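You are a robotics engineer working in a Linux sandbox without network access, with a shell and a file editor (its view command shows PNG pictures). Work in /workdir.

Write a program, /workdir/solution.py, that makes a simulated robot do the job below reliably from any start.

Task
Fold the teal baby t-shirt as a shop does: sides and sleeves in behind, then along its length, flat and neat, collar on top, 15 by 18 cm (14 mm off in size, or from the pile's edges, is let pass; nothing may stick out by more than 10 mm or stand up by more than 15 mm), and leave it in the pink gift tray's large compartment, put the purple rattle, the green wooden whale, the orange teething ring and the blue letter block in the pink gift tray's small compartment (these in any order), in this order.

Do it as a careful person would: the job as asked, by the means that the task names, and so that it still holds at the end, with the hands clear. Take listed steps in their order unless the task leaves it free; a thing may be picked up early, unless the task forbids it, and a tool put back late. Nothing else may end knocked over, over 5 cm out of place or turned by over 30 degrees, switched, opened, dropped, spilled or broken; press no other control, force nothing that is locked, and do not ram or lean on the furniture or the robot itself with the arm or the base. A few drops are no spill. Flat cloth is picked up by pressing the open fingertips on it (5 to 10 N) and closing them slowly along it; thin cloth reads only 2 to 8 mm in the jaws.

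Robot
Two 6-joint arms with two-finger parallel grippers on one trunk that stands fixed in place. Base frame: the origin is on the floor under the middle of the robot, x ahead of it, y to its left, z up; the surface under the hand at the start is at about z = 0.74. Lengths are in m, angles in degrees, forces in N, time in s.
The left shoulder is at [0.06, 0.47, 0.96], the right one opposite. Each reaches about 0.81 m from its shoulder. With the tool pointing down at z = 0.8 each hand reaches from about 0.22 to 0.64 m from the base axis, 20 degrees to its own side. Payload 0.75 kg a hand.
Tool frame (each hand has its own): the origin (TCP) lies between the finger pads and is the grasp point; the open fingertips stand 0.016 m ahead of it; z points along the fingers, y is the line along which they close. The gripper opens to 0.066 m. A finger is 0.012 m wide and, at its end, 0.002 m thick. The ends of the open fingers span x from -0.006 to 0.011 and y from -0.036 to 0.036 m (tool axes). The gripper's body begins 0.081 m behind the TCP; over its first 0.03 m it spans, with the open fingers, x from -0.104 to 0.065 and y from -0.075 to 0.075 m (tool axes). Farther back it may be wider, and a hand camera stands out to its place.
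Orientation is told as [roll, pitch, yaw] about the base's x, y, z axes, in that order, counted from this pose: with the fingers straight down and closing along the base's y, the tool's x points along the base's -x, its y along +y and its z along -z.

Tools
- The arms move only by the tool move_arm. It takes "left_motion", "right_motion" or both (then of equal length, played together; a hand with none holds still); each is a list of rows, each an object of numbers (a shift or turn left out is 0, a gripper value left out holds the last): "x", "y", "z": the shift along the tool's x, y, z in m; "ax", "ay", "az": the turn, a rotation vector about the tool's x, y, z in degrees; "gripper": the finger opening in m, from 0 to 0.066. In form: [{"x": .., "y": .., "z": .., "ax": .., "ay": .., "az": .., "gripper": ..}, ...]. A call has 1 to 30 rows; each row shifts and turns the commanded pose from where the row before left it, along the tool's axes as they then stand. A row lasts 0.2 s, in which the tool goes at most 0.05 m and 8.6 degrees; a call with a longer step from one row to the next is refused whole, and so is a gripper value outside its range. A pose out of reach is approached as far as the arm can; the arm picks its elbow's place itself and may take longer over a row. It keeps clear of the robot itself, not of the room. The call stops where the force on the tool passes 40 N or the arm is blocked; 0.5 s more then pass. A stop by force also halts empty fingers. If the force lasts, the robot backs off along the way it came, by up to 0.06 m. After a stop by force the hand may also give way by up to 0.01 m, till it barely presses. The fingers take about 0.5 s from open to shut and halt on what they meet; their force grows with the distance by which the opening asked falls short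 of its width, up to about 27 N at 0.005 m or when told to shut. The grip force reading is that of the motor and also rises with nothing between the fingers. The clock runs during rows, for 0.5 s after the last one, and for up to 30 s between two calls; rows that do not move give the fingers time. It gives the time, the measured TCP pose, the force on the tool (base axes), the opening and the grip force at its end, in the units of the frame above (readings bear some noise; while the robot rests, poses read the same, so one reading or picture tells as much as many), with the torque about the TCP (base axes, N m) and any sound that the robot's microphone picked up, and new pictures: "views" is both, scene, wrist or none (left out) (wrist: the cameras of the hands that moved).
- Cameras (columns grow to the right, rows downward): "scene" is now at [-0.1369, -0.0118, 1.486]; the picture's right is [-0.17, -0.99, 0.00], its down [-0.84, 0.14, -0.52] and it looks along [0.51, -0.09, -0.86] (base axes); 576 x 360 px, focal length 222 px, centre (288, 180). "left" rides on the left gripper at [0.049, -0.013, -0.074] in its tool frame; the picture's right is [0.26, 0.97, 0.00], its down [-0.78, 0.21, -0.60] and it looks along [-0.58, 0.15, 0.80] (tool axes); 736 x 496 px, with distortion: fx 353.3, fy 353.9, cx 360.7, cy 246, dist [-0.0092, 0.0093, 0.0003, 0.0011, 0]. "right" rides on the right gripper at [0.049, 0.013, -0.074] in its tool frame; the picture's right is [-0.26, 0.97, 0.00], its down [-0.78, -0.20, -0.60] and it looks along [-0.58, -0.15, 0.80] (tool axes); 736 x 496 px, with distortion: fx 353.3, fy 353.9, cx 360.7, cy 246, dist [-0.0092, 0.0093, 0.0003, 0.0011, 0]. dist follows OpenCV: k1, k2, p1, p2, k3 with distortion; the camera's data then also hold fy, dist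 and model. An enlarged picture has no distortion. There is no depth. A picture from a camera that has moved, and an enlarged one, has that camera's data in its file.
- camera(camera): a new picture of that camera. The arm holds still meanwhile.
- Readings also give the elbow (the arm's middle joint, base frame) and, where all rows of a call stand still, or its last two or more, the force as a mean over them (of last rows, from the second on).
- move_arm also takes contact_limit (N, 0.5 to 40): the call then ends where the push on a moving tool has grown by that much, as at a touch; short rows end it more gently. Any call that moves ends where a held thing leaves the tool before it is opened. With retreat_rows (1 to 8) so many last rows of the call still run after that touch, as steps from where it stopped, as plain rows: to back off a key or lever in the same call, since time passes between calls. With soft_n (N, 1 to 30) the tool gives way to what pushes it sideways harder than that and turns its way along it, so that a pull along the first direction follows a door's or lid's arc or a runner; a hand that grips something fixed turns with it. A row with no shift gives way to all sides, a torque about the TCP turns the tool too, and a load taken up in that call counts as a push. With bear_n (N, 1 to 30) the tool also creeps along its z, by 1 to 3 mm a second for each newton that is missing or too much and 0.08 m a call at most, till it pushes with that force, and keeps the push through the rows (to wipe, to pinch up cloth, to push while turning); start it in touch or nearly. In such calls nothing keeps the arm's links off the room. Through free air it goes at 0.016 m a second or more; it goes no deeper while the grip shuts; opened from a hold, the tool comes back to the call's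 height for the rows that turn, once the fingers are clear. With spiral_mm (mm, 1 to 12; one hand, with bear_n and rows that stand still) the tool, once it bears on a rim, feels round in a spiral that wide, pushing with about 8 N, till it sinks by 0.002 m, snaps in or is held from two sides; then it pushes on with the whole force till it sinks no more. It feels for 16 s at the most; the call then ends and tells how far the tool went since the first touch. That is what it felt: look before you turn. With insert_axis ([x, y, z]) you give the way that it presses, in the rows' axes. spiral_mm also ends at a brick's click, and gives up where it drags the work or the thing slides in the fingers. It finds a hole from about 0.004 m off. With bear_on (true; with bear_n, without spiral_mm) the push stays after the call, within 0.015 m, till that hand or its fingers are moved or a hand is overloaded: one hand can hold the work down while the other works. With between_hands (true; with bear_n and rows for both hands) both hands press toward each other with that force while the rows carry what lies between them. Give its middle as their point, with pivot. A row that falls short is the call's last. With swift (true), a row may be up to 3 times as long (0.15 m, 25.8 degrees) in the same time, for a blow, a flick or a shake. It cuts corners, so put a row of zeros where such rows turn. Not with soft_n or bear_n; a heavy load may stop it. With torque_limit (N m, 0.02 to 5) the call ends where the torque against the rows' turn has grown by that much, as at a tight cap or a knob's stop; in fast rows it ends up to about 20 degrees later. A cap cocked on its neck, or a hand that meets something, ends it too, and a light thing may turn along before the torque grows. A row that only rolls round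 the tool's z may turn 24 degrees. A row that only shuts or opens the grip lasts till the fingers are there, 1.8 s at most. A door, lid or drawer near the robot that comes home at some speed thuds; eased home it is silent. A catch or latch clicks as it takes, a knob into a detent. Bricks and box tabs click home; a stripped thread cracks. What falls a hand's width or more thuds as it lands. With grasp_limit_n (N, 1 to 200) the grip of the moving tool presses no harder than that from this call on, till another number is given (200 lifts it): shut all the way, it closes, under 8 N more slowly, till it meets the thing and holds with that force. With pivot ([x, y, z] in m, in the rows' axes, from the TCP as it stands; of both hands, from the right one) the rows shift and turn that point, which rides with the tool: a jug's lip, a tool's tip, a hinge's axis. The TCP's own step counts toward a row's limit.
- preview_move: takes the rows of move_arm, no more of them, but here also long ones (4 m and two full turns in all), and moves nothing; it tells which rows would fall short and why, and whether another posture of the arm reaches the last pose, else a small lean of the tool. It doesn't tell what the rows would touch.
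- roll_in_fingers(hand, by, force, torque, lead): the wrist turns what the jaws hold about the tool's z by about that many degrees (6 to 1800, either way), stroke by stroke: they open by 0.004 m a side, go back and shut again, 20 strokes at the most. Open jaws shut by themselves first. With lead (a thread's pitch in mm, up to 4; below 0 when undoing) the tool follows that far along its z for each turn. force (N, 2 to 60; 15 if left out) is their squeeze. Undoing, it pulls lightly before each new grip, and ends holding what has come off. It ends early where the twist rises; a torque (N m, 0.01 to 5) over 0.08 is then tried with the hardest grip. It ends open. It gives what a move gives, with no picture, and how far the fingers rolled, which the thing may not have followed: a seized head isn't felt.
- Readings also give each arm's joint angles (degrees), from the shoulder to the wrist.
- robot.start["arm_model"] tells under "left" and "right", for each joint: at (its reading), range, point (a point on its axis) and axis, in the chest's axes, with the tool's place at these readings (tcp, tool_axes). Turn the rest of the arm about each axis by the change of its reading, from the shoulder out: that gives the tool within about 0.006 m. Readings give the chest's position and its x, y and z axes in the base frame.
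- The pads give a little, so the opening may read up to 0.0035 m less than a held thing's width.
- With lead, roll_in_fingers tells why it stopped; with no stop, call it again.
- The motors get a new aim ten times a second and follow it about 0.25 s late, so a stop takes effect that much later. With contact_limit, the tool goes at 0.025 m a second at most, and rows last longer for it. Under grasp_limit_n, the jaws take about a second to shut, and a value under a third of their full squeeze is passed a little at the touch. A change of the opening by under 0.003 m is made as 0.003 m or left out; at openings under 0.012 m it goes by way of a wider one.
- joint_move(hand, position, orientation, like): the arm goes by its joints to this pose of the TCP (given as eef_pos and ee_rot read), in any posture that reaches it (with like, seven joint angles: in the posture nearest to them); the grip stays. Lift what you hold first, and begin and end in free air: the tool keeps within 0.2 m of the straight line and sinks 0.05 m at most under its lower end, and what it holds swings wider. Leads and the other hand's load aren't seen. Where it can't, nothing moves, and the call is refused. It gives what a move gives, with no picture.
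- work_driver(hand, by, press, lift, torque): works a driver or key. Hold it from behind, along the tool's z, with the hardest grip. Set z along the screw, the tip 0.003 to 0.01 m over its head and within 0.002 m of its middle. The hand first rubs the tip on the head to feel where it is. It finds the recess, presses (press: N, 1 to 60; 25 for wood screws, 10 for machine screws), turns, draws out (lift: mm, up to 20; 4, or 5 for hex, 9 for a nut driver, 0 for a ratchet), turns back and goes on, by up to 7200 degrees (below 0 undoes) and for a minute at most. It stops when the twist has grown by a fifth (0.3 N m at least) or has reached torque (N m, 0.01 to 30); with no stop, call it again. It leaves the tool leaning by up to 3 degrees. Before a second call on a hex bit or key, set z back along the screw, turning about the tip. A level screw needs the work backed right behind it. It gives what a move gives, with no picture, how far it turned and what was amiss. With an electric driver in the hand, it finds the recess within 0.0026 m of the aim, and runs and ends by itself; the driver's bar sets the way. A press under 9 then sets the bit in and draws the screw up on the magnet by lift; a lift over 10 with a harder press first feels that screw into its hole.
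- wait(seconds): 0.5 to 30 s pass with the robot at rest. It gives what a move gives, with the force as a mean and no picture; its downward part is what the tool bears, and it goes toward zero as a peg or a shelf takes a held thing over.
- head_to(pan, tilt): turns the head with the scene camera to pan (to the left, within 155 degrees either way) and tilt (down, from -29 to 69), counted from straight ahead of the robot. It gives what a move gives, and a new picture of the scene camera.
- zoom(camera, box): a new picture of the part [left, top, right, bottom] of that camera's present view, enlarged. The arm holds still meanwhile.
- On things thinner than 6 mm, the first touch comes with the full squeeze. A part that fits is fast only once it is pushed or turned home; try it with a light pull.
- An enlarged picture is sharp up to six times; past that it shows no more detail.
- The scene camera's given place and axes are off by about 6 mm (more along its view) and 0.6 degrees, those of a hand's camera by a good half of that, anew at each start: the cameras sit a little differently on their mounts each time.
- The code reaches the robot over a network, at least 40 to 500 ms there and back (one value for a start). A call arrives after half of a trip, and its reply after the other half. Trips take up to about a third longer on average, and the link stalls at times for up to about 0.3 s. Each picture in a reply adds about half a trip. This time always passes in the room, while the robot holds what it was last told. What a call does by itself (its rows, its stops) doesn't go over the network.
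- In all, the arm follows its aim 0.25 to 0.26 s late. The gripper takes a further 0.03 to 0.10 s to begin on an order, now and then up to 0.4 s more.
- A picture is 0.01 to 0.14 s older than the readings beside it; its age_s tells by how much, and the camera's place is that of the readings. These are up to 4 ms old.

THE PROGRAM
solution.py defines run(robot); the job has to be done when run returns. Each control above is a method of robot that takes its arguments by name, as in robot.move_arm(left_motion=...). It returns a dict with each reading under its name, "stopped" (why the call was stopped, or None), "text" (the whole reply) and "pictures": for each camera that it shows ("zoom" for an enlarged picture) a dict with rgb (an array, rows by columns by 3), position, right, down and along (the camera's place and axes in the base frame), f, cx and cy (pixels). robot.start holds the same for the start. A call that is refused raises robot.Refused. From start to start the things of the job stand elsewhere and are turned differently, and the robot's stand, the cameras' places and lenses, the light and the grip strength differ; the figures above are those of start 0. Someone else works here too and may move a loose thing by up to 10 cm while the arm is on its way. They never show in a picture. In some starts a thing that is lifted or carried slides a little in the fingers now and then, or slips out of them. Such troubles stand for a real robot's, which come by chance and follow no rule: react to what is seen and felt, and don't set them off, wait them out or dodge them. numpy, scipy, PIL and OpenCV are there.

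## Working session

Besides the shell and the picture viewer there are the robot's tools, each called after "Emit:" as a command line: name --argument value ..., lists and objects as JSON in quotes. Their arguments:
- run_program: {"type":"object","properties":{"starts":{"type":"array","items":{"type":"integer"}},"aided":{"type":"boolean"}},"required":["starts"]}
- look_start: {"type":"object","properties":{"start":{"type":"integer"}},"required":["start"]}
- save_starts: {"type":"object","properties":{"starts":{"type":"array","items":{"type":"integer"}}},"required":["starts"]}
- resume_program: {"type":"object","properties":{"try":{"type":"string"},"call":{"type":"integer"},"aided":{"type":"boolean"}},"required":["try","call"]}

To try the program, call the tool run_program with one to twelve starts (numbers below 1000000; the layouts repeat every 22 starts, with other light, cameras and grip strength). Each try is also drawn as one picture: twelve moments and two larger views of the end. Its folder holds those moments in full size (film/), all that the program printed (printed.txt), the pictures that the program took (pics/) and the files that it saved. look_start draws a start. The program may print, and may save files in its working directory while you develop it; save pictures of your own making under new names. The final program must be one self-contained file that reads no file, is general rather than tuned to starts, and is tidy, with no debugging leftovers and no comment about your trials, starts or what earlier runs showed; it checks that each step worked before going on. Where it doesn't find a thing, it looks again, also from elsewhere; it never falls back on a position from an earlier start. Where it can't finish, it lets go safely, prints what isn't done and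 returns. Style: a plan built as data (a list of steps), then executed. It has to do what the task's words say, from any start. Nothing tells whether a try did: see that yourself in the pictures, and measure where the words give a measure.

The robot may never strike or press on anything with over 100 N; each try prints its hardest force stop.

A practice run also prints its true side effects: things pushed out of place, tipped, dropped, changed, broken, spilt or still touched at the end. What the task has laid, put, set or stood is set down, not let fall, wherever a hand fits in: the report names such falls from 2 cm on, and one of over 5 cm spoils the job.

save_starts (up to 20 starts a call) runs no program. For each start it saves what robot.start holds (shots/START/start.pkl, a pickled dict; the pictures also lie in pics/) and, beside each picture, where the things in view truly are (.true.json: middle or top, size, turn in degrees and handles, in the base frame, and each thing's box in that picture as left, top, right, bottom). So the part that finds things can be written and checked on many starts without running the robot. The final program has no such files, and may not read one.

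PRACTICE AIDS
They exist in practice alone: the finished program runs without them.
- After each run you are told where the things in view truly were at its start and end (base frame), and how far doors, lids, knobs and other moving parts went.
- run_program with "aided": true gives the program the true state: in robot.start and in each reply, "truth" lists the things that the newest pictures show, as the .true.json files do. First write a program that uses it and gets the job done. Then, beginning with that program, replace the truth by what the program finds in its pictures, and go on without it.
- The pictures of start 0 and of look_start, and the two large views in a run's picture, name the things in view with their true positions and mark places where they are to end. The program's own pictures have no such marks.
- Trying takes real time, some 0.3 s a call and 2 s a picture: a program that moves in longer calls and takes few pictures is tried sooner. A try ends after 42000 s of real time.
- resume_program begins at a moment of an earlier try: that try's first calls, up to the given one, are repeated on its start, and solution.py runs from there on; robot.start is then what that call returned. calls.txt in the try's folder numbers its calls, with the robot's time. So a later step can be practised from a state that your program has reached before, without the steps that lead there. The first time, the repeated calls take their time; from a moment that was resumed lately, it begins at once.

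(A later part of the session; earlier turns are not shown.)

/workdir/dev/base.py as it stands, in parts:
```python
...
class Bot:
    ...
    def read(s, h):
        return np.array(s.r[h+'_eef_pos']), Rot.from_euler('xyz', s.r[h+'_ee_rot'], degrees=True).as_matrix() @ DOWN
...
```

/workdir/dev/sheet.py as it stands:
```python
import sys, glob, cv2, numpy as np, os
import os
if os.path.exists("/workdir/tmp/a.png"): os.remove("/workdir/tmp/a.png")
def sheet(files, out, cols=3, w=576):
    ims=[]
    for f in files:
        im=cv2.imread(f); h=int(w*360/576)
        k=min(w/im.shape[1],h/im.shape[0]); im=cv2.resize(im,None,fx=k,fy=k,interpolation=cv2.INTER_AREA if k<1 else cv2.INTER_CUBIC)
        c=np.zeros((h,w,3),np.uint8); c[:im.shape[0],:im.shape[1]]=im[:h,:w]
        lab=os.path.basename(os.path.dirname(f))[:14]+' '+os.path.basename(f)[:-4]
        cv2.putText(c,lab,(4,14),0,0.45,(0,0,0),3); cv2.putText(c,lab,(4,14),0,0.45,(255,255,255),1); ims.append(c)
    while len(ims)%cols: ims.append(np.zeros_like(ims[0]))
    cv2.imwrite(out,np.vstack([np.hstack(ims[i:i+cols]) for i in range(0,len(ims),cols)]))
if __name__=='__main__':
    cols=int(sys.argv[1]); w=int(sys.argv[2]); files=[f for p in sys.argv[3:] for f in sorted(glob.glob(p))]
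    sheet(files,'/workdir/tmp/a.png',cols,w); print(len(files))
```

View /workdir/tmp/a.png

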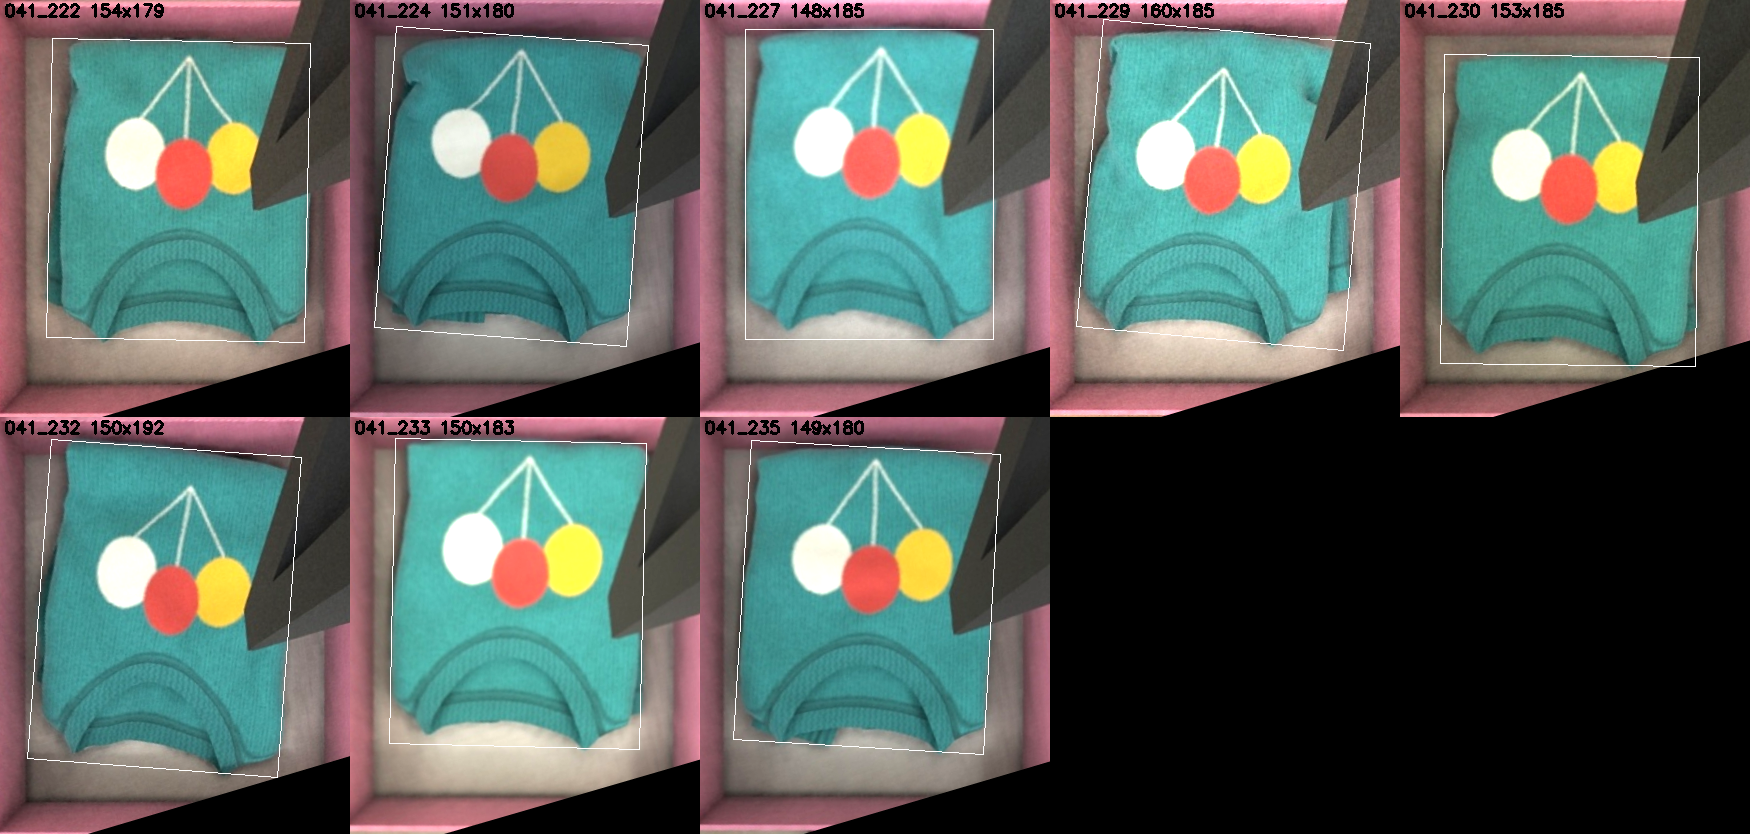

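```bash
cd /workdir && sed -n '/STEP fold the right/,/STEP square/p' runs/041_start232/log.txt | grep -v "^# tray\|^park\|^withdraw\|^lower\|^slide\|^drag\|CALL" | sed 's/stops so far.*//; s/array//g; s/  */ /g' | cut -c1-190
```

```text
# STEP fold the right side and sleeve in 0
# shirt Frame(0.3022, -0.0711, 24.3) 1.0
press w599 t129.3 | l [365 -41 745] e[ 2 -5 5] r[ 0 -1 0] F[-5 9 5] o65.9 g0 | r [572 -60 747] e[4 3 9] r[ 0 -1 -1] F[-9 -6 8] o65.5 g0 
press w615 t130.9 | l [365 -41 745] e[ 5 -9 14] r[-1 -1 0] F[ 7 -9 14] o65.9 g0 | r [571 -61 746] e[ 7 8 20] r[ 1 -1 -1] F[ 5 3 12] o65.7 g0 
ease_off w691 t137.1 | l [367 66 748] e[ 0 8 -15] r[2 1 0] F[ 1 -1 -5] o65.9 g0 | r [533 -74 745] e[ -3 -2 -17] r[-1 1 0] F[ 9 8 -3] o65.7 g0 
# shirt Frame(0.3053, 0.0748, -10.6) 0.99
# fold 1 Frame(0.3072, 0.0779, -9.9) 470 (([0.0668, 0.063 ]), ([0.02, 0.31]))
# follow Frame(0.3065, 0.0762, -9.3) 608 moved [-0. -0.] 0.6
press w740 t154.1 | l [304 -52 746] e[4 0 9] r[ 0 -1 0] F[-5 13 10] o22.3 g0 | r [ 504 -152 744] e[5 2 7] r[ 0 -1 0] F[-2 -1 8] o22.7 g0 
press w755 t155.2 | l [304 -52 746] e[ 7 -1 11] r[ 0 -1 0] F[-2 10 10] o22.5 g0 | r [ 504 -152 744] e[ 7 4 10] r[ 0 -1 -1] F[-1 -1 10] o22.4 g0 
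pinch w872 t162.9 | l [304 -52 745] e[ 7 -1 11] r[ 0 -1 0] F[-3 9 11] o3.6 g4 | r [ 503 -152 743] e[6 4 8] r[ 0 -1 0] F[-2 -2 9] o0.0 g26 
ease_off w903 t164.7 | l [305 -49 747] e[ 2 3 -16] r[1 0 0] F[ 6 -15 -4] o2.1 g34 | r [ 499 -156 745] e[ -4 -4 -15] r[-1 1 0] F[ 5 4 -5] o0.0 g26 
# FAILED Failure('the right hand holds no cloth')
let_go w952 t167.2 | l [307 -53 746] e[10 -2 11] r[ 0 -1 0] F[-3 8 10] o2.1 g33 | r [ 503 -154 743] e[6 2 8] r[ 0 -1 0] F[ 3 3 11] o0.0 g26 
let_go w978 t168.6 | l [307 -50 745] e[10 1 11] r[ 0 -1 0] F[-4 10 14] o16.8 g0 
let_go w1004 t170.0 | r [ 504 -154 744] e[7 2 9] r[ 0 -1 0] F[-1 0 10] o15.5 g0 
# fold -1 Frame(0.3000, 0.0715, -8.5) 464 (([0.1215, 0.1782]), ([0.02, 0.31]))
# truth top 0.762 corners [ 264 -222] [341 53] [ 4 64] [ 10 -121] own [ 12 -124 10] [ 7 10 17] [260 -68 14] [ 264 -222 2] neck [343 -16]
# STEP fold the right side and sleeve in 1
# shirt Frame(0.3006, 0.0717, -8.7) 0.88
# fold 1 Frame(0.3028, 0.0757, -11.4) 465 (([0.0639, 0.0708]), ([0.02, 0.31]))
# follow Frame(0.3004, 0.0743, -11.0) 608 moved [-2. -1.] 0.4
press w1077 t186.3 | l [296 -56 746] e[ 4 -3 9] r[ 0 -1 0] F[-1 3 11] o25.6 g0 | r [ 492 -159 742] e[2 1 5] r[ 0 -1 0] F[-2 -3 13] o26.6 g2 
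press w1092 t187.4 | l [296 -56 745] e[ 6 -5 11] r[-1 -1 0] F[-5 12 13] o25.5 g0 | r [ 492 -159 742] e[5 3 9] r[ 0 -1 0] F[-6 -5 16] o26.2 g0 
pinch w1187 t195.2 | l [295 -57 745] e[ 5 -6 10] r[-1 -1 0] F[-1 3 11] o3.4 g7 | r [ 493 -159 742] e[5 3 9] r[ 0 -2 0] F[-4 -3 14] o3.5 g9 
ease_off w1206 t196.6 | l [296 -53 752] e[ 2 5 -11] r[1 0 0] F[ 2 -5 -2] o2.7 g6 | r [ 489 -164 745] e[ -4 -5 -15] r[-1 1 0] F[ 3 2 -5] o2.9 g7 
carry_ove w1270 t201.8 | l [319 41 785] e[ 4 -2 5] r[ 0 -1 0] F[ 1 -1 4] o2.7 g5 | r [538 17 768] e[ 2 -7 -7] r[-1 1 -1] F[ -8 -11 3] o2.8 g6 
# fold -1 Frame(0.2979, 0.0728, -11.6) 392 (([0.0714, 0.0861]), ([0.02, 0.25]))
# wanted [0.06014944 0.07315478] miss [([-9., -9.]), ([ -8., -20.])]
fold_side w1291 t203.3 | l [315 53 774] e[ 3 1 -6] r[1 0 0] F[ 4 -6 -3] o2.7 g6 | r [538 33 772] e[ 3 -5 -3] r[-1 0 0] F[-4 -4 3] o2.8 g7 
settle w1302 t204.3 | l [314 53 774] e[ 2 1 -6] r[1 0 0] F[ 4 -6 -3] o2.7 g6 | r [535 36 770] e[ 0 -2 -5] r[-1 0 0] F[-10 -13 3] o2.8 g7 
fold_side w1318 t205.7 | l [315 51 768] e[ 3 -1 4] r[0 0 0] F[ 0 -1 3] o2.7 g6 | r [537 39 759] e[2 1 0] r[-1 0 0] F[1 2 3] o2.8 g6 
fold_side w1335 t207.2 | l [315 52 767] e[3 0 3] r[ 0 -1 0] F[ 1 -1 3] o15.7 g0 | r [537 38 757] e[ 2 0 -2] r[-1 0 0] F[-2 -2 3] o15.8 g0 
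# fold -1 Frame(0.2951, 0.0781, -15.3) 754 (([0.075 , 0.0748]), ([0.02, 0.31]))
# truth top 0.767 corners [341 -79] [339 67] [ 3 59] [ 16 -75] own [ 23 -18 13] [10 5 17] [268 -59 9] [275 45 25] neck [346 -3]
# STEP fold the shirt along its length 0
# shirt Frame(0.2960, 0.0780, -15.4) 0.97
# follow Frame(0.2964, 0.0791, -15.6) 488 moved [0. 0.] -0.2
press w1392 t224.0 | l [312 116 750] e[ 1 -1 5] r[-1 0 0] F[-10 13 22] o30.5 g2 | r [289 27 749] e[1 5 6] r[ 0 -1 0] F[-2 -6 6] o29.5 g0 
press w1405 t225.2 | l [312 115 750] e[ 2 -3 6] r[-1 0 1] F[-9 12 22] o30.5 g3 | r [289 27 749] e[ 2 7 10] r[ 0 -1 0] F[-2 -4 12] o29.7 g0 
pinch w1427 t227.0 | l [310 116 750] e[0 0 0] r[0 0 0] F[-11 15 26] o24.8 g0 | r [287 28 748] e[0 0 0] r[0 0 0] F[-2 -4 11] o20.9 g0 stopped in row 2 (left hand): the force on the tool passe
pinch w1566 t238.9 | l [311 114 751] e[ 1 -1 1] r[0 0 0] F[ 1 -1 2] o3.4 g33 | r [289 29 750] e[2 1 2] r[0 0 0] F[1 1 2] o2.7 g9 
ease_off w1580 t240.1 | l [309 117 759] e[-3 3 -9] r[1 1 0] F[ 0 -1 -5] o3.4 g33 | r [287 29 760] e[-2 0 -8] r[0 0 0] F[ 3 9 -6] o2.2 g7 
# skew 0 8
fold_leng w1611 t242.9 | l [326 111 819] e[ -4 2 -11] r[1 1 0] F[ 1 -1 -5] o3.4 g33 | r [303 17 817] e[ -4 -5 -13] r[-1 1 0] F[ 0 0 -5] o2.2 g7 
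# follow Frame(0.2785, 0.0850, -15.4) 301 moved [-19. 2.] -0.0
fold_leng w1686 t250.1 | l [624 38 777] e[0 2 0] r[0 0 0] F[-2 3 4] o3.1 g34 | r [596 -49 776] e[-4 1 -1] r[0 1 0] F[-13 -7 2] o2.2 g8 
fold_leng w1698 t251.1 | l [630 36 768] e[0 1 2] r[0 0 0] F[0 0 4] o3.1 g33 | r [603 -51 767] e[-3 1 1] r[1 1 0] F[-6 -4 4] o2.2 g8 
settle w1710 t252.0 | r [605 -51 765] e[-1 1 -1] r[1 1 0] F[-13 -7 2] o2.2 g7 
# truth top 0.775 corners [344 -88] [371 55] [231 89] [203 -51] own [363 -17 10] [377 36 24] [279 -52 6] [317 48 12] neck [365 -14]
fold_leng w1740 t254.3 | l [631 36 768] e[1 1 2] r[0 0 0] F[-4 3 5] o29.5 g0 | r [607 -52 765] e[ 1 0 -1] r[1 0 0] F[-1 -1 2] o30.2 g0 
fold_leng w1759 t255.9 | l [626 51 817] e[ -4 1 -19] r[1 1 0] F[11 -6 -5] o30.0 g0 | r [604 -70 817] e[ -2 -3 -19] r[0 1 0] F[15 9 -4] o30.2 g0 
# pack Frame(0.4879, 0.0481, -24.6) len 0.181
# truth top 0.772 corners [144 -88] [170 60] [ 4 70] [ -2 -72] own [154 -18 5] [172 29 2] [ 74 -62 7] [96 44 13] neck [155 -12]
# STEP lay the shirt in the large compartment, collar on top 0
# pack Frame(0.4907, 0.0531, -29.0) len 0.178
# truth top 0.772 corners [150 -83] [165 67] [-1 64] [ 3 -77] own [155 -11 5] [169 36 2] [ 79 -62 7] [92 45 13] neck [155 -6]
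press w1807 t272.2 | l [568 24 757] e[ 4 -5 11] r[0 0 0] F[-10 8 9] o65.8 g0 
press w1831 t273.7 | l [567 25 756] e[ 7 -10 22] r[-1 -1 0] F[-6 2 12] o65.8 g0 
ease_off w1941 t280.8 | l [364 14 752] e[ -4 3 -16] r[1 1 0] F[ 6 -10 -3] o65.9 g0 
# pack Frame(0.2827, 0.0005, -1.8) len 0.177
# truth top 0.774 corners [ 4 -71] [151 -78] [164 73] [ 0 70] own [157 -7 5] [168 34 2] [ 80 -57 7] [93 50 10] neck [157 -2]
# ftray Frame(0.3588, -0.3459, 0.4) 0.89 was Frame(0.3589, -0.3457, 0.4)
settle w1975 t306.5 | r [ 610 -106 765] e[ 1 -3 -5] r[ 0 0 -1] F[-11 -9 5] o2.7 g16 
# pack Frame(0.2827, 0.0004, -1.8) len 0.178
# truth top 0.774 corners [ 4 -71] [151 -78] [164 73] [ 0 70] own [157 -7 5] [168 34 2] [ 80 -57 7] [93 50 10] neck [157 -2]
# ftray Frame(0.5788, -0.0087, -4.0) 0.99 was Frame(0.5790, -0.0089, -4.0)
press w2019 t322.5 | l [292 48 752] e[ 0 -2 5] r[0 0 0] F[-2 5 7] o32.1 g1 | r [291 -45 752] e[3 5 5] r[0 0 0] F[ 0 -2 4] o31.6 g0 
press w2030 t323.7 | l [292 48 752] e[ 2 -4 8] r[0 1 0] F[-2 4 9] o31.8 g0 | r [291 -46 750] e[4 6 7] r[0 0 0] F[-2 -4 7] o31.6 g0 
pinch w2075 t327.2 | l [294 47 753] e[0 0 0] r[0 0 0] F[-1 2 7] o15.1 g4 | r [291 -45 751] e[0 0 0] r[0 0 0] F[-2 -2 6] o15.3 g2 stopped in row 3 (left hand): the held thing left the tool; t
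pinch w2098 t328.7 | l [294 46 754] e[0 0 0] r[0 0 0] F[0 0 2] o9.7 g4 | r [292 -44 753] e[0 0 0] r[0 0 0] F[0 0 2] o10.2 g5 stopped in row 1 (left hand): the held thing left the tool; the c
pinch w2166 t334.6 | l [295 45 755] e[ 0 -1 1] r[0 0 0] F[ 1 -1 0] o6.4 g24 | r [293 -43 754] e[1 1 1] r[0 0 0] F[0 1 2] o6.9 g16 
ease_off w2178 t335.8 | l [294 46 766] e[-1 1 -7] r[1 0 0] F[ 3 -4 -6] o6.4 g24 | r [292 -42 766] e[ 0 1 -6] r[-1 0 0] F[ 3 5 -7] o6.9 g15 
# skew 8 15
lay_in w2221 t339.1 | l [348 47 838] e[ -6 3 -12] r[ 1 1 -1] F[ 1 -1 -5] o6.4 g23 | r [345 -49 838] e[ -6 -2 -12] r[-1 1 0] F[ 0 0 -6] o6.7 g15 
# truth top 0.851 corners [-150 -89] [-143 68] [-234 59] [-234 -86] own [-144 -19 4] [-135 29 4] [-211 -67 25] [-203 39 18] neck [-145 -10]
# ftray Frame(0.5783, -0.0090, -3.9) 0.61 was Frame(0.5788, -0.0087, -4.0)
lay_in w2297 t345.3 | l [599 33 814] e[-5 -2 0] r[ 0 0 -1] F[-5 3 3] o6.3 g24 | r [592 -54 812] e[-6 1 -2] r[0 1 1] F[-14 -8 2] o6.6 g15 
# truth top 0.824 corners [ 17 -75] [34 60] [-92 76] [-102 -62] own [-85 -20 11] [-76 50 8] [-36 -57 18] [-28 46 13] neck [-104 9]
# ftray Frame(0.5792, -0.0102, -5.0) 0.48 was Frame(0.5783, -0.0090, -3.9)
lay_in w2333 t348.4 | l [648 26 775] e[-1 -3 4] r[0 0 0] F[1 0 4] o6.2 g23 | r [639 -59 772] e[-2 2 1] r[0 1 0] F[-6 -4 4] o6.4 g14 
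# truth top 0.787 corners [ 66 -75] [82 59] [-53 80] [-72 -64] own [-56 -16 11] [-45 53 10] [ -4 -53 17] [ 6 49 13] neck [-69 13]
lay_in w2351 t350.3 | l [651 26 776] e[-3 -2 -1] r[0 1 0] F[-3 2 1] o32.1 g0 | r [642 -59 772] e[-4 2 -5] r[0 1 0] F[-3 -2 2] o32.3 g0 
lay_in w2363 t353.0 | l [636 30 850] e[ -3 0 -20] r[1 1 0] F[ 15 -11 -5] o32.1 g0 | r [627 -62 851] e[ -4 -2 -19] r[0 2 0] F[ 6 3 -2] o32.3 g0 
# truth top 0.786 corners [ 79 -79] [91 57] [-52 80] [-73 -65] own [-56 -16 11] [-44 53 9] [ -5 -54 17] [ 6 48 13] neck [-69 12]
# in tray [ 0.02192147 -0.00115455] [-0.077 -0.08 ] [0.121 0.093]
# STEP square up the pack 0
```

```bash
cd /workdir && ls runs/041_start232/d0*.jpg | sed 's/.*\///' | tr '\n' ' '
```

```text
d001_shirt.jpg d002_tray.jpg d003_tray.jpg d004_ftray.jpg d005_tray.jpg d006_tray.jpg d007_rattle.jpg d008_whale.jpg d009_ring.jpg d010_block.jpg d011_rattle.jpg d012_whale.jpg d013_ring.jpg d014_block.jpg d015_shirt.jpg d016_shirt.jpg d017_follow.jpg d018_press_r.jpg d019_press_l.jpg d020_shut_r.jpg d021_shut_l.jpg d022_fold.jpg d023_fold.jpg d024_shirt.jpg d025_shirt.jpg d026_fold.jpg d027_follow.jpg d028_press_l.jpg d029_press_r.jpg d030_shut_l.jpg d031_shut_r.jpg d032_fold.jpg d033_shirt.jpg d034_fold.jpg d035_follow.jpg d036_press_l.jpg d037_press_r.jpg d038_shut_l.jpg d039_shut_r.jpg d040_fold.jpg d041_fold.jpg d042_shirt.jpg d043_follow.jpg d044_press_l.jpg d045_press_r.jpg d046_shut_l.jpg d047_shut_r.jpg d048_follow.jpg d049_laid.jpg d050_pack.jpg d051_pack.jpg d052_pack.jpg d053_tray.jpg d054_ftray.jpg d055_tray.jpg d056_pack.jpg d057_ftray.jpg d058_press_l.jpg d059_press_r.jpg d060_shut_l.jpg d061_shut_r.jpg d062_half.jpg d063_ftray.jpg d064_rim.jpg d065_ftray.jpg d066_in.jpg d067_tray.jpg d068_done.jpg d069_tray.jpg d070_done.jpg d071_sq.jpg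 d072_tray.jpg d073_done.jpg d074_tray.jpg d075_done.jpg d076_sq.jpg d077_tray.jpg d078_done.jpg d079_rattle.jpg d080_whale.jpg d081_ring.jpg d082_block.jpg d083_rattle.jpg d084_whale.jpg d085_ring.jpg d086_block.jpg d087_tray.jpg d088_ftray.jpg d089_tray.jpg d090_tray.jpg d091_tray.jpg d092_done.jpg d093_top_l.jpg d094_top_l.jpg d095_top_l.jpg d096_side.jpg d097_tray.jpg d098_done.jpg d099_tray.jpg 
```

```bash
cd /workdir && d=runs/041_start232; python3 dev/sheet.py 4 480 $d/d027* $d/d029* $d/d031* $d/d032* $d/d037* $d/d039* $d/d041* $d/d049* $d/d050* $d/d056* $d/d068* $d/d092*
```

```text
12
```

View /workdir/tmp/a.png

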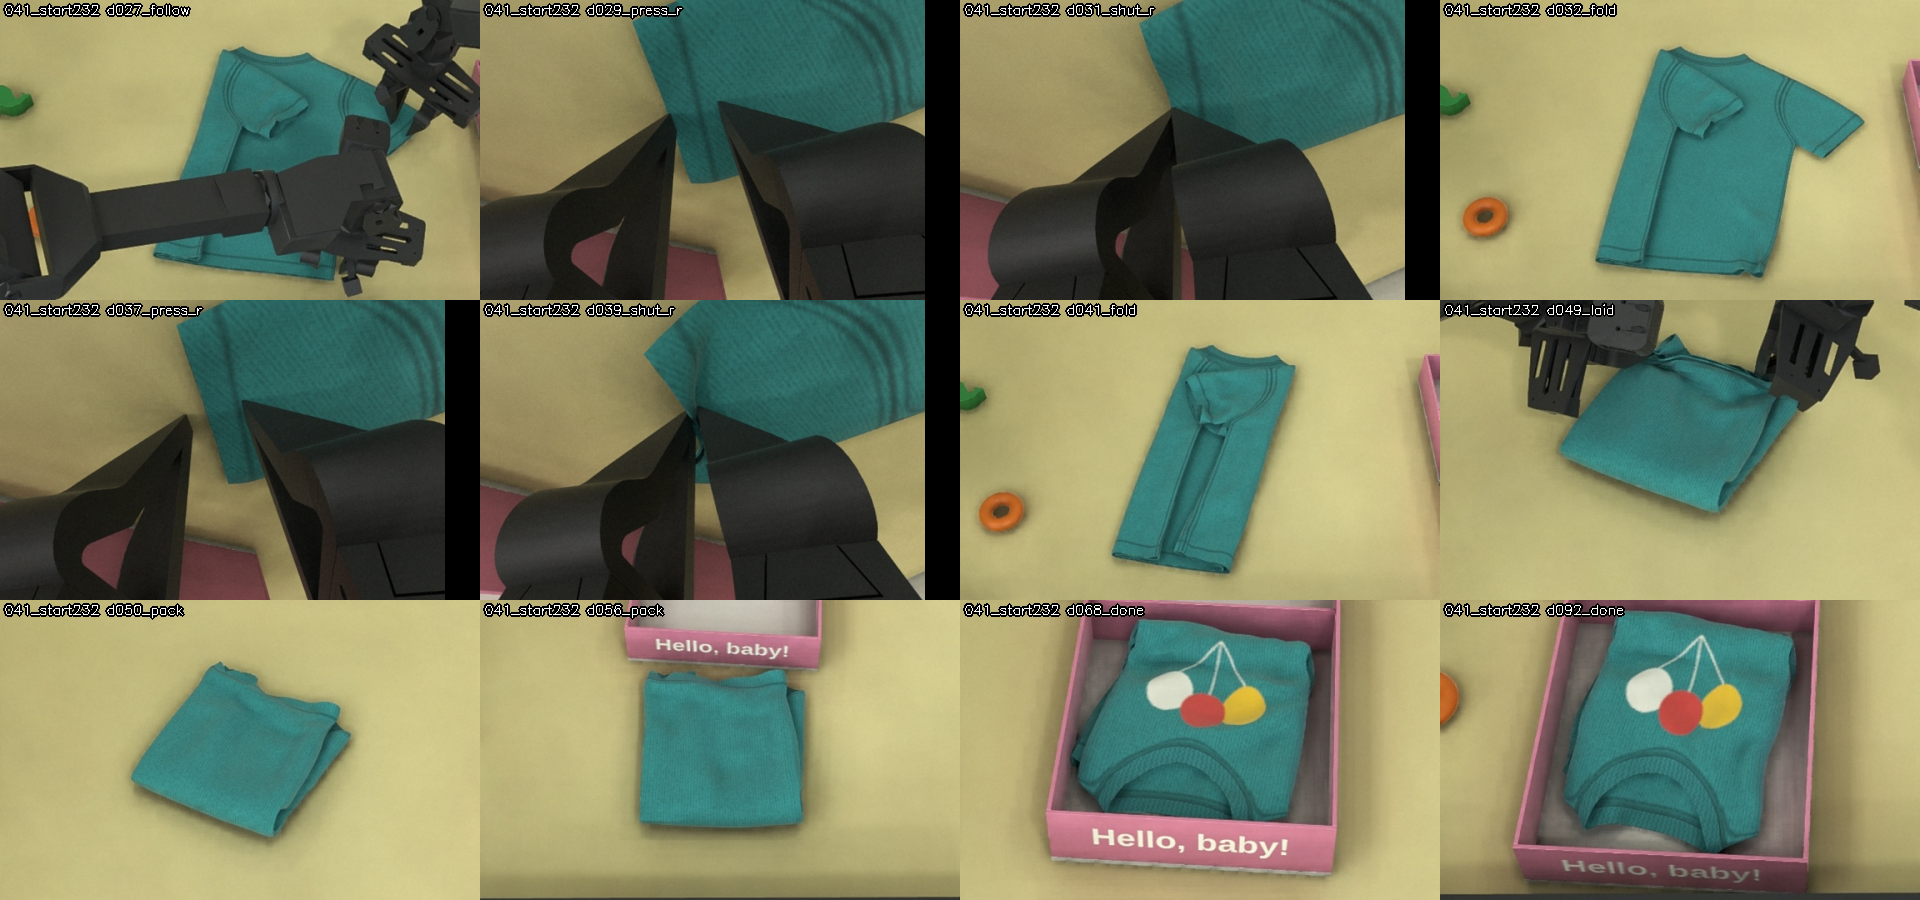

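```bash
cd /workdir && cat > dev/an20.py <<'E'
import re,sys,glob,numpy as np
def nums(s): return [float(x) for x in re.findall(r'-?\d+\.?\d*',s)]
def tr(l):
    a=nums(l.split('own')[1]); own=np.array(a[:12]).reshape(4,3); neck=np.array(a[12:14]); c=np.array(nums(l.split('corners')[1].split('own')[0])).reshape(4,2)
    return own,neck,c
for r in sys.argv[1:]:
  for d in sorted(glob.glob(f'runs/{r}_start*')):
    t=open(d+'/log.txt').read()
    if 'STEP fold the shirt along' not in t: continue
    pre=t.split('STEP fold the shirt along')[0]
    s=t.split('STEP fold the shirt along')[-1]
    L=[l for l in s.split('\n') if l.startswith('#')]
    T=[l for l in L if 'truth top' in l]
    if len(T)<2: continue
    f=[nums(l.split('((')[-1].replace('array',''))[:2] if '((' in l.replace('array','') else None for l in pre.replace('array','').split('\n') if l.startswith('# fold ')]
    sh=nums([l for l in L if l.startswith('# shirt')][0])
    fo=[l for l in L if l.startswith('# follow')]
    mv=nums(fo[1].split('moved')[1]) if len(fo)>1 else nums(fo[0].split('moved')[1])
    pk=nums([l for l in L if l.startswith('# pack')][0])
    o0,n0,_=tr([l for l in pre.split('\n') if 'truth top' in l][-1])
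    o1,n1,c1=tr(T[0]); o2,n2,c2=tr(T[1])
    b=[l for l in L if 'bulges' in l]
    b=nums(b[0]) if b else [0]*6
    print(d[5:8],d[14:].ljust(3),'ang %5.1f'%sh[2],'hem0 %3.0f'%o0[:2,1].mean(),'mv',np.array(mv).round().astype(int),'| laid neck',(n1-(344,0)).astype(int),'hem',(o1[:2,:2].mean(0)-(344,0)).astype(int),'| turn %5.1f'%(pk[2]-sh[2]),'len %.0f'%(pk[3]*1000),'hem-neck',(o2[:2,:2].mean(0)-n2).astype(int),'du %d'%(o2[1,0]-o2[0,0]),'| reach',b[2],b[4])
E
python3 dev/an20.py 036 037 041
```

```text
Traceback (most recent call last):
  File "/workdir/dev/an20.py", line 18, in <module>
    mv=nums(fo[1].split('moved')[1]) if len(fo)>1 else nums(fo[0].split('moved')[1])
                                                            ~~^^^
IndexError: list index out of range
```

```bash
cd /workdir && sed -i "s/    mv=nums.*/    mv=nums(fo[-1].split('moved')[1]) if fo else [0]/" dev/an20.py && sed -i "s/fo=\[l for l in L if l.startswith('# follow')\]/fo=[l for l in L if l.startswith('# follow') and 'moved' in l]/" dev/an20.py && python3 dev/an20.py 035 036 037 041
```

```text
035 1   ang -14.8 hem0   3 mv [0] | laid neck [ 1 -5] hem [-10  -4] | turn  -0.7 len 181 hem-neck [16  3] du 13 | reach 0 0
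035 12  ang -16.1 hem0   2 mv [0] | laid neck [20 -5] hem [4 2] | turn   1.8 len 170 hem-neck [-9  2] du 11 | reach 0 0
035 15  ang -14.5 hem0  -2 mv [0] | laid neck [13  1] hem [2 7] | turn  -2.6 len 177 hem-neck [0 6] du 8 | reach 0 0
035 16  ang -13.9 hem0   0 mv [0] | laid neck [ 6 -2] hem [2 3] | turn   1.7 len 175 hem-neck [6 2] du 2 | reach 0 0
035 2   ang -15.9 hem0   2 mv [0] | laid neck [12  0] hem [0 3] | turn   1.6 len 180 hem-neck [10  1] du 11 | reach 0 0
035 20  ang -15.5 hem0  -4 mv [0] | laid neck [ 4 -2] hem [-3 -3] | turn  -1.0 len 172 hem-neck [-3 -2] du 5 | reach 0 0
035 21  ang -13.7 hem0  -2 mv [0] | laid neck [ 7 -5] hem [-6  0] | turn  -1.9 len 174 hem-neck [5 2] du 14 | reach 0 0
035 3   ang -13.6 hem0   0 mv [0] | laid neck [11 -7] hem [ 2 -2] | turn  -4.4 len 179 hem-neck [6 5] du -1 | reach 0 0
035 6   ang -15.7 hem0   2 mv [0] | laid neck [11 -5] hem [-1 -2] | turn   3.8 len 172 hem-neck [5 4] du 12 | reach 0 0
035 7   ang -15.9 hem0   8 mv [0] | laid neck [11  2] hem [-3 -1] | turn   2.0 len 173 hem-neck [-8 -1] du 26 | reach 0 0
035 8   ang -13.9 hem0   4 mv [0] | laid neck [ 8 -5] hem [-1 -5] | turn  -1.6 len 177 hem-neck [ 3 -3] du 10 | reach 0 0
035 9   ang -14.2 hem0   0 mv [0] | laid neck [ 6 -7] hem [-9  0] | turn  -3.0 len 175 hem-neck [1 8] du 7 | reach 0 0
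036 1   ang -14.8 hem0   2 mv [0] | laid neck [ 5 -7] hem [16 19] | turn  -1.2 len 184 hem-neck [30 19] du 11 | reach 0 0
036 10  ang -14.7 hem0   2 mv [0] | laid neck [ 9 -8] hem [17 10] | turn  -1.6 len 179 hem-neck [22 17] du 8 | reach 0 0
036 12  ang -19.9 hem0  -2 mv [0] | laid neck [ 16 -10] hem [25  6] | turn  -5.0 len 174 hem-neck [18  8] du 15 | reach 0 0
036 13  ang -16.2 hem0  -4 mv [0] | laid neck [  7 -11] hem [20  3] | turn  -2.9 len 176 hem-neck [28 19] du 14 | reach 0 0
036 17  ang -16.1 hem0   3 mv [0] | laid neck [10 -3] hem [17 16] | turn  -2.3 len 182 hem-neck [25 13] du 14 | reach 0 0
036 20  ang -16.4 hem0  -2 mv [0] | laid neck [ 4 -7] hem [20  7] | turn  -1.7 len 179 hem-neck [17 12] du 12 | reach 0 0
036 4   ang -16.1 hem0   1 mv [0] | laid neck [12 -3] hem [28  5] | turn   0.1 len 185 hem-neck [34  7] du 3 | reach 0 0
036 9   ang -14.8 hem0   2 mv [0] | laid neck [10 -4] hem [15  0] | turn   2.2 len 183 hem-neck [7 6] du -7 | reach 0 0
037 200 ang -11.3 hem0   5 mv [-19   3   0] | laid neck [19 -1] hem [27  5] | turn   1.7 len 181 hem-neck [22  9] du 12 | reach 87.0 75.0
037 201 ang -11.6 hem0  -4 mv [-23   5  -1] | laid neck [16 -9] hem [22  4] | turn  -5.0 len 184 hem-neck [16 12] du 5 | reach 80.0 73.0
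037 203 ang -12.1 hem0  -4 mv [-23   2  -2] | laid neck [ 9 -6] hem [21 10] | turn  -3.2 len 181 hem-neck [26 11] du 11 | reach 78.0 80.0
037 204 ang -17.4 hem0  -2 mv [-20   3   1] | laid neck [14 -6] hem [29 -6] | turn   3.0 len 174 hem-neck [18 -7] du 10 | reach 73.0 95.0
037 205 ang -13.7 hem0  -2 mv [-23   5   0] | laid neck [12 -8] hem [27 -1] | turn  -2.0 len 178 hem-neck [20  0] du 10 | reach 80.0 75.0
037 206 ang -11.8 hem0   2 mv [-20  -2   1] | laid neck [-1 -6] hem [13  5] | turn  -1.1 len 184 hem-neck [21 11] du -8 | reach 82.0 71.0
037 209 ang -12.6 hem0  -8 mv [-17  -1   1] | laid neck [15 -9] hem [20  3] | turn  -0.9 len 179 hem-neck [13 14] du -4 | reach 79.0 81.0
037 212 ang -12.4 hem0   2 mv [-20   2   1] | laid neck [  8 -10] hem [ 11 -13] | turn  -1.5 len 178 hem-neck [26  1] du 14 | reach 80.0 79.0
041 222 ang -11.8 hem0   2 mv [-22   2  -1] | laid neck [14 -4] hem [26 10] | turn  -2.7 len 185 hem-neck [29  6] du 5 | reach 86.0 77.0
041 224 ang -12.6 hem0   2 mv [-23   6   0] | laid neck [16 -3] hem [19  1] | turn  -1.3 len 176 hem-neck [28  8] du 10 | reach 80.0 74.0
041 227 ang -13.7 hem0  -3 mv [-20   3  -1] | laid neck [12 -9] hem [25 12] | turn  -3.8 len 178 hem-neck [15 25] du -4 | reach 82.0 71.0
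041 229 ang -11.2 hem0  -1 mv [-20   1   0] | laid neck [ 6 -1] hem [15  0] | turn   0.0 len 178 hem-neck [28  0] du 11 | reach 81.0 81.0
041 230 ang -12.1 hem0   2 mv [-24   6  -1] | laid neck [10 -5] hem [18  7] | turn  -2.4 len 178 hem-neck [25  5] du 11 | reach 83.0 75.0
041 232 ang -15.4 hem0  -6 mv [-19   2   0] | laid neck [ 21 -14] hem [26  9] | turn  -9.2 len 181 hem-neck [ 8 17] du 18 | reach 94.0 77.0
041 233 ang -10.8 hem0   4 mv [-24   2   1] | laid neck [ 8 -1] hem [13  7] | turn   3.3 len 180 hem-neck [29  6] du 8 | reach 79.0 72.0
041 235 ang -10.0 hem0   0 mv [-24   6  -1] | laid neck [ 6 -4] hem [13  8] | turn  -3.8 len 181 hem-neck [33 12] du 16 | reach 80.0 68.0
```

```bash
cd /workdir && f=""; for k in 222 227 230; do d=runs/041_start$k; g=($(ls $d/d???_done.jpg)); f="$f ${g[1]} $(ls $d/d???_sq.jpg | head -1) ${g[2]} ${g[-1]}"; done; python3 dev/sheet.py 4 480 $f; grep -A1 "STEP square" runs/041_start*/log.txt | grep CALL
```

```text
12
runs/041_start222/log.txt-# CALL 227
runs/041_start224/log.txt-# CALL 211
runs/041_start227/log.txt-# CALL 217
runs/041_start229/log.txt-# CALL 206
runs/041_start230/log.txt-# CALL 209
runs/041_start232/log.txt-# CALL 234
runs/041_start232/log.txt-# CALL 249
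runs/041_start233/log.txt-# CALL 208
runs/041_start235/log.txt-# CALL 213
```

View /workdir/tmp/a.png

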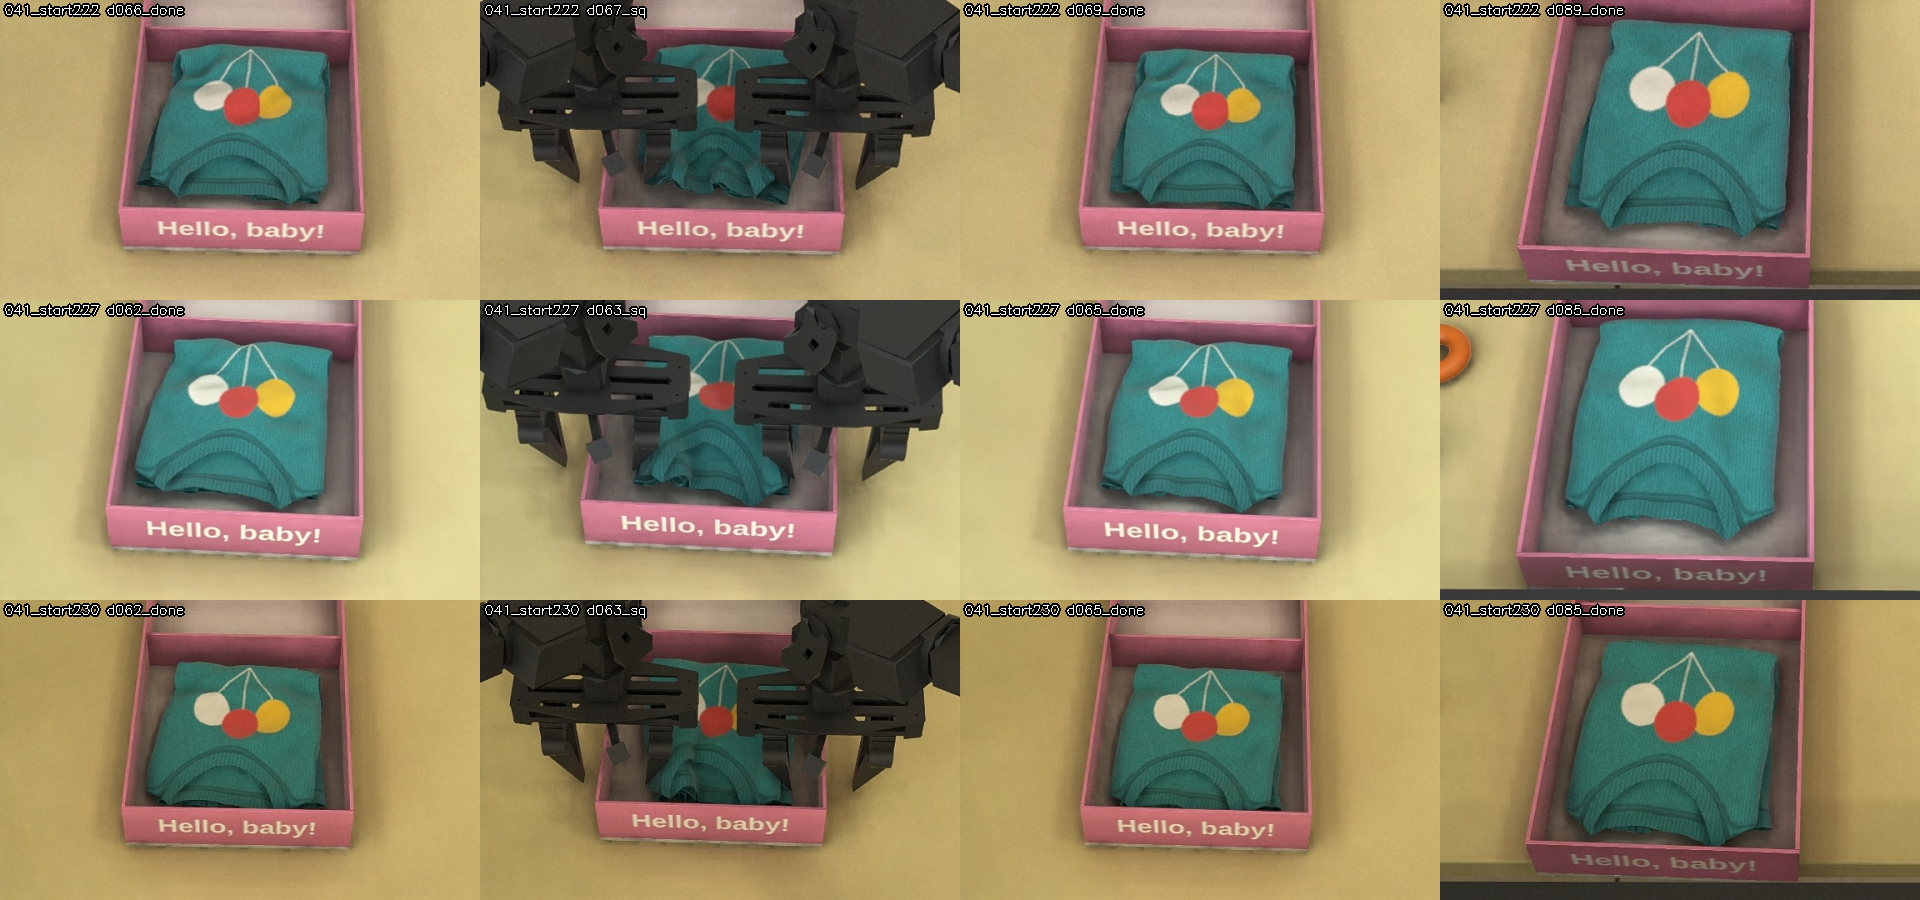

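```bash
cd /workdir && for d in runs/041_start* runs/037_start*; do echo $(basename $d) $(sed -n '/STEP fold the shirt along/,/STEP lay/p' $d/log.txt | grep "^press\|^pinch\|^lower" | tail -n +2 | head -5 | sed 's/stops so far.*//; s/stopped in row \(.\) (\(.\).*\(force\|held\).*/STOP\1\2\3/; s/w[0-9]* t[0-9.]*//; s/r\[[^]]*\]//g; s/ g[0-9]*//g; s/  */ /g' | awk '{print}' | sed -E 's/\| (l|r) \[[0-9 -]* ([0-9]+)\] e\[ ?(-?[0-9]+) +(-?[0-9]+) +(-?[0-9]+)\] F\[ ?(-?[0-9]+) +(-?[0-9]+) +(-?[0-9]+)\] o[0-9.]*/\1:\2,\5,F\8/g; s/lower/L/; s/press/P/; s/pinch/J/'); done
```

```text
041_start222 L l:769,1,F4 r:770,2,F3 L l:755,-2,F4 r:757,0,F4 P l:750,5,F23 r:749,7,F8 P l:750,6,F19 r:749,10,F8 J l:751,7,F12 r:749,10,F9
041_start224 L l:770,2,F2 r:769,1,F3 L l:757,0,F2 r:756,-1,F4 P l:749,4,F13 r:749,7,F12 P l:749,6,F16 r:749,10,F13 J l:748,0,F17 r:749,0,F13 STOP3lheld
041_start227 L l:765,-3,F3 r:764,-4,F3 L l:757,0,F4 r:756,-1,F4 P l:749,4,F10 r:748,6,F10 P l:749,6,F16 r:748,10,F14 J l:748,0,F17 r:748,0,F13 STOP3lheld
041_start229 L l:769,1,F2 r:767,-1,F3 L l:758,1,F3 r:757,0,F4 P l:750,6,F15 r:748,5,F7 P l:750,6,F13 r:748,10,F10 J l:750,6,F11 r:748,10,F8
041_start230 L l:769,1,F3 r:767,-1,F3 L l:756,-1,F5 r:757,0,F4 P l:749,4,F16 r:749,6,F8 P l:749,6,F12 r:749,10,F11 J l:748,0,F13 r:748,0,F12 STOP3lheld
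041_start232 L l:769,1,F3 r:767,-1,F3 L l:756,-1,F2 r:757,0,F2 P l:750,5,F22 r:749,6,F6 P l:750,6,F22 r:749,10,F12 J l:750,0,F26 r:748,0,F11 STOP2lforce
041_start233 L l:769,1,F3 r:768,0,F4 L l:757,0,F3 r:756,-1,F4 P l:748,3,F8 r:748,6,F8 P l:748,6,F11 r:748,10,F11 J l:748,6,F13 r:748,10,F9
041_start235 L l:771,3,F3 r:769,1,F3 L l:757,0,F4 r:758,1,F4 P l:748,3,F10 r:749,6,F9 P l:748,6,F17 r:748,10,F11 J l:747,0,F20 r:748,0,F13 STOP3lforce
037_start200 L l:769,1,F3 r:769,1,F3 L l:757,0,F4 r:758,1,F4 P l:751,6,F15 r:749,6,F8 P l:751,8,F16 r:748,14,F13 J l:750,8,F16 r:748,14,F11
037_start201 L l:769,1,F3 r:772,4,F4 L l:757,0,F2 r:758,1,F3 P l:749,4,F12 r:749,6,F10 P l:749,8,F14 r:748,14,F11 J l:748,0,F18 r:748,0,F12 STOP3lheld
037_start203 L l:770,2,F4 r:772,4,F2 L l:757,0,F4 r:760,3,F3 P l:748,3,F7 r:750,7,F9 P l:748,9,F16 r:750,13,F8 J l:748,9,F16 r:750,13,F12
037_start204 L l:767,-1,F3 r:766,-2,F3 L l:756,-1,F4 r:757,0,F3 P l:749,4,F13 r:749,7,F8 P l:749,8,F18 r:749,14,F9 J l:749,8,F15 r:750,14,F10
037_start205 L l:766,-2,F3 r:766,-2,F3 L l:757,0,F4 r:757,0,F4 P l:749,4,F14 r:747,4,F5 P l:749,8,F16 r:747,13,F13 J l:749,9,F14 r:747,14,F11
037_start206 L l:769,1,F3 r:768,0,F2 L l:758,1,F4 r:757,0,F4 P l:749,5,F14 r:748,6,F8 P l:749,8,F17 r:748,14,F13 J l:748,0,F24 r:748,0,F13 STOP4lforce
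037_start209 L l:770,2,F4 r:768,0,F3 L l:756,-1,F3 r:757,0,F3 P l:751,6,F18 r:749,6,F13 P l:751,8,F13 r:749,14,F16 J l:749,0,F17 r:749,0,F16 STOP3lforce
037_start212 L l:769,1,F3 r:770,2,F4 L l:758,1,F2 r:759,2,F3 P l:749,4,F10 r:750,7,F8 P l:749,8,F14 r:750,14,F8 J l:748,8,F14 r:750,14,F11
```

```bash
cd /workdir && python3 - <<'E'
import re,glob,numpy as np
for d in sorted(glob.glob('runs/041_start*')+glob.glob('runs/037_start*')):
    last={}; picked=False; out=[]; cur=None
    for l in open(d+'/log.txt'):
        m=re.match(r'# (purple rattle|green wooden whale|orange teething ring|blue letter block|hover) Frame\(([-\d.]+), ([-\d.]+), ([-\d.]+)\)',l)
        if l.startswith('# STEP'): step=l[7:30].strip()
        if m:
            p=np.array([float(m[2]),float(m[3])]); n=m[1]
            if n=='hover':
                k=min(last,key=lambda k:np.linalg.norm(last[k]-p)) if last else None
                if k and np.linalg.norm(last[k]-p)>0.012: out.append((step,'hover',k.split()[-1],np.round((p-last[k])*1000)))
                last.pop(k,None)
            else:
                if n in last and np.linalg.norm(last[n]-p)>0.012: out.append((step,n.split()[-1],np.round((p-last[n])*1000)))
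                last[n]=p
    print(d[5:],out)
E
```

```text
037_start200 []
037_start201 []
037_start203 []
037_start204 []
037_start205 []
037_start206 []
037_start209 []
037_start212 []
041_start222 []
041_start224 [('put the green wooden wh', 'hover', 'whale', array([ 11., -15.])), ('put the green wooden wh', 'hover', 'ring', array([112.,  -4.])), ('put the green wooden wh', 'hover', 'block', array([ 249., -178.]))]
041_start227 []
041_start229 [('put the green wooden wh', 'hover', 'whale', array([ -1., -21.])), ('put the green wooden wh', 'hover', 'block', array([ 149., -210.])), ('put the green wooden wh', 'hover', 'ring', array([304.,  15.]))]
041_start230 [('put the green wooden wh', 'hover', 'whale', array([ 10., -15.])), ('put the green wooden wh', 'hover', 'ring', array([105.,  11.]))]
041_start232 [('put the purple rattle i', 'hover', 'rattle', array([15., 35.])), ('put the purple rattle i', 'hover', 'ring', array([-160.,   51.])), ('put the purple rattle i', 'hover', 'block', array([ 51., -82.]))]
041_start233 []
041_start235 []
```

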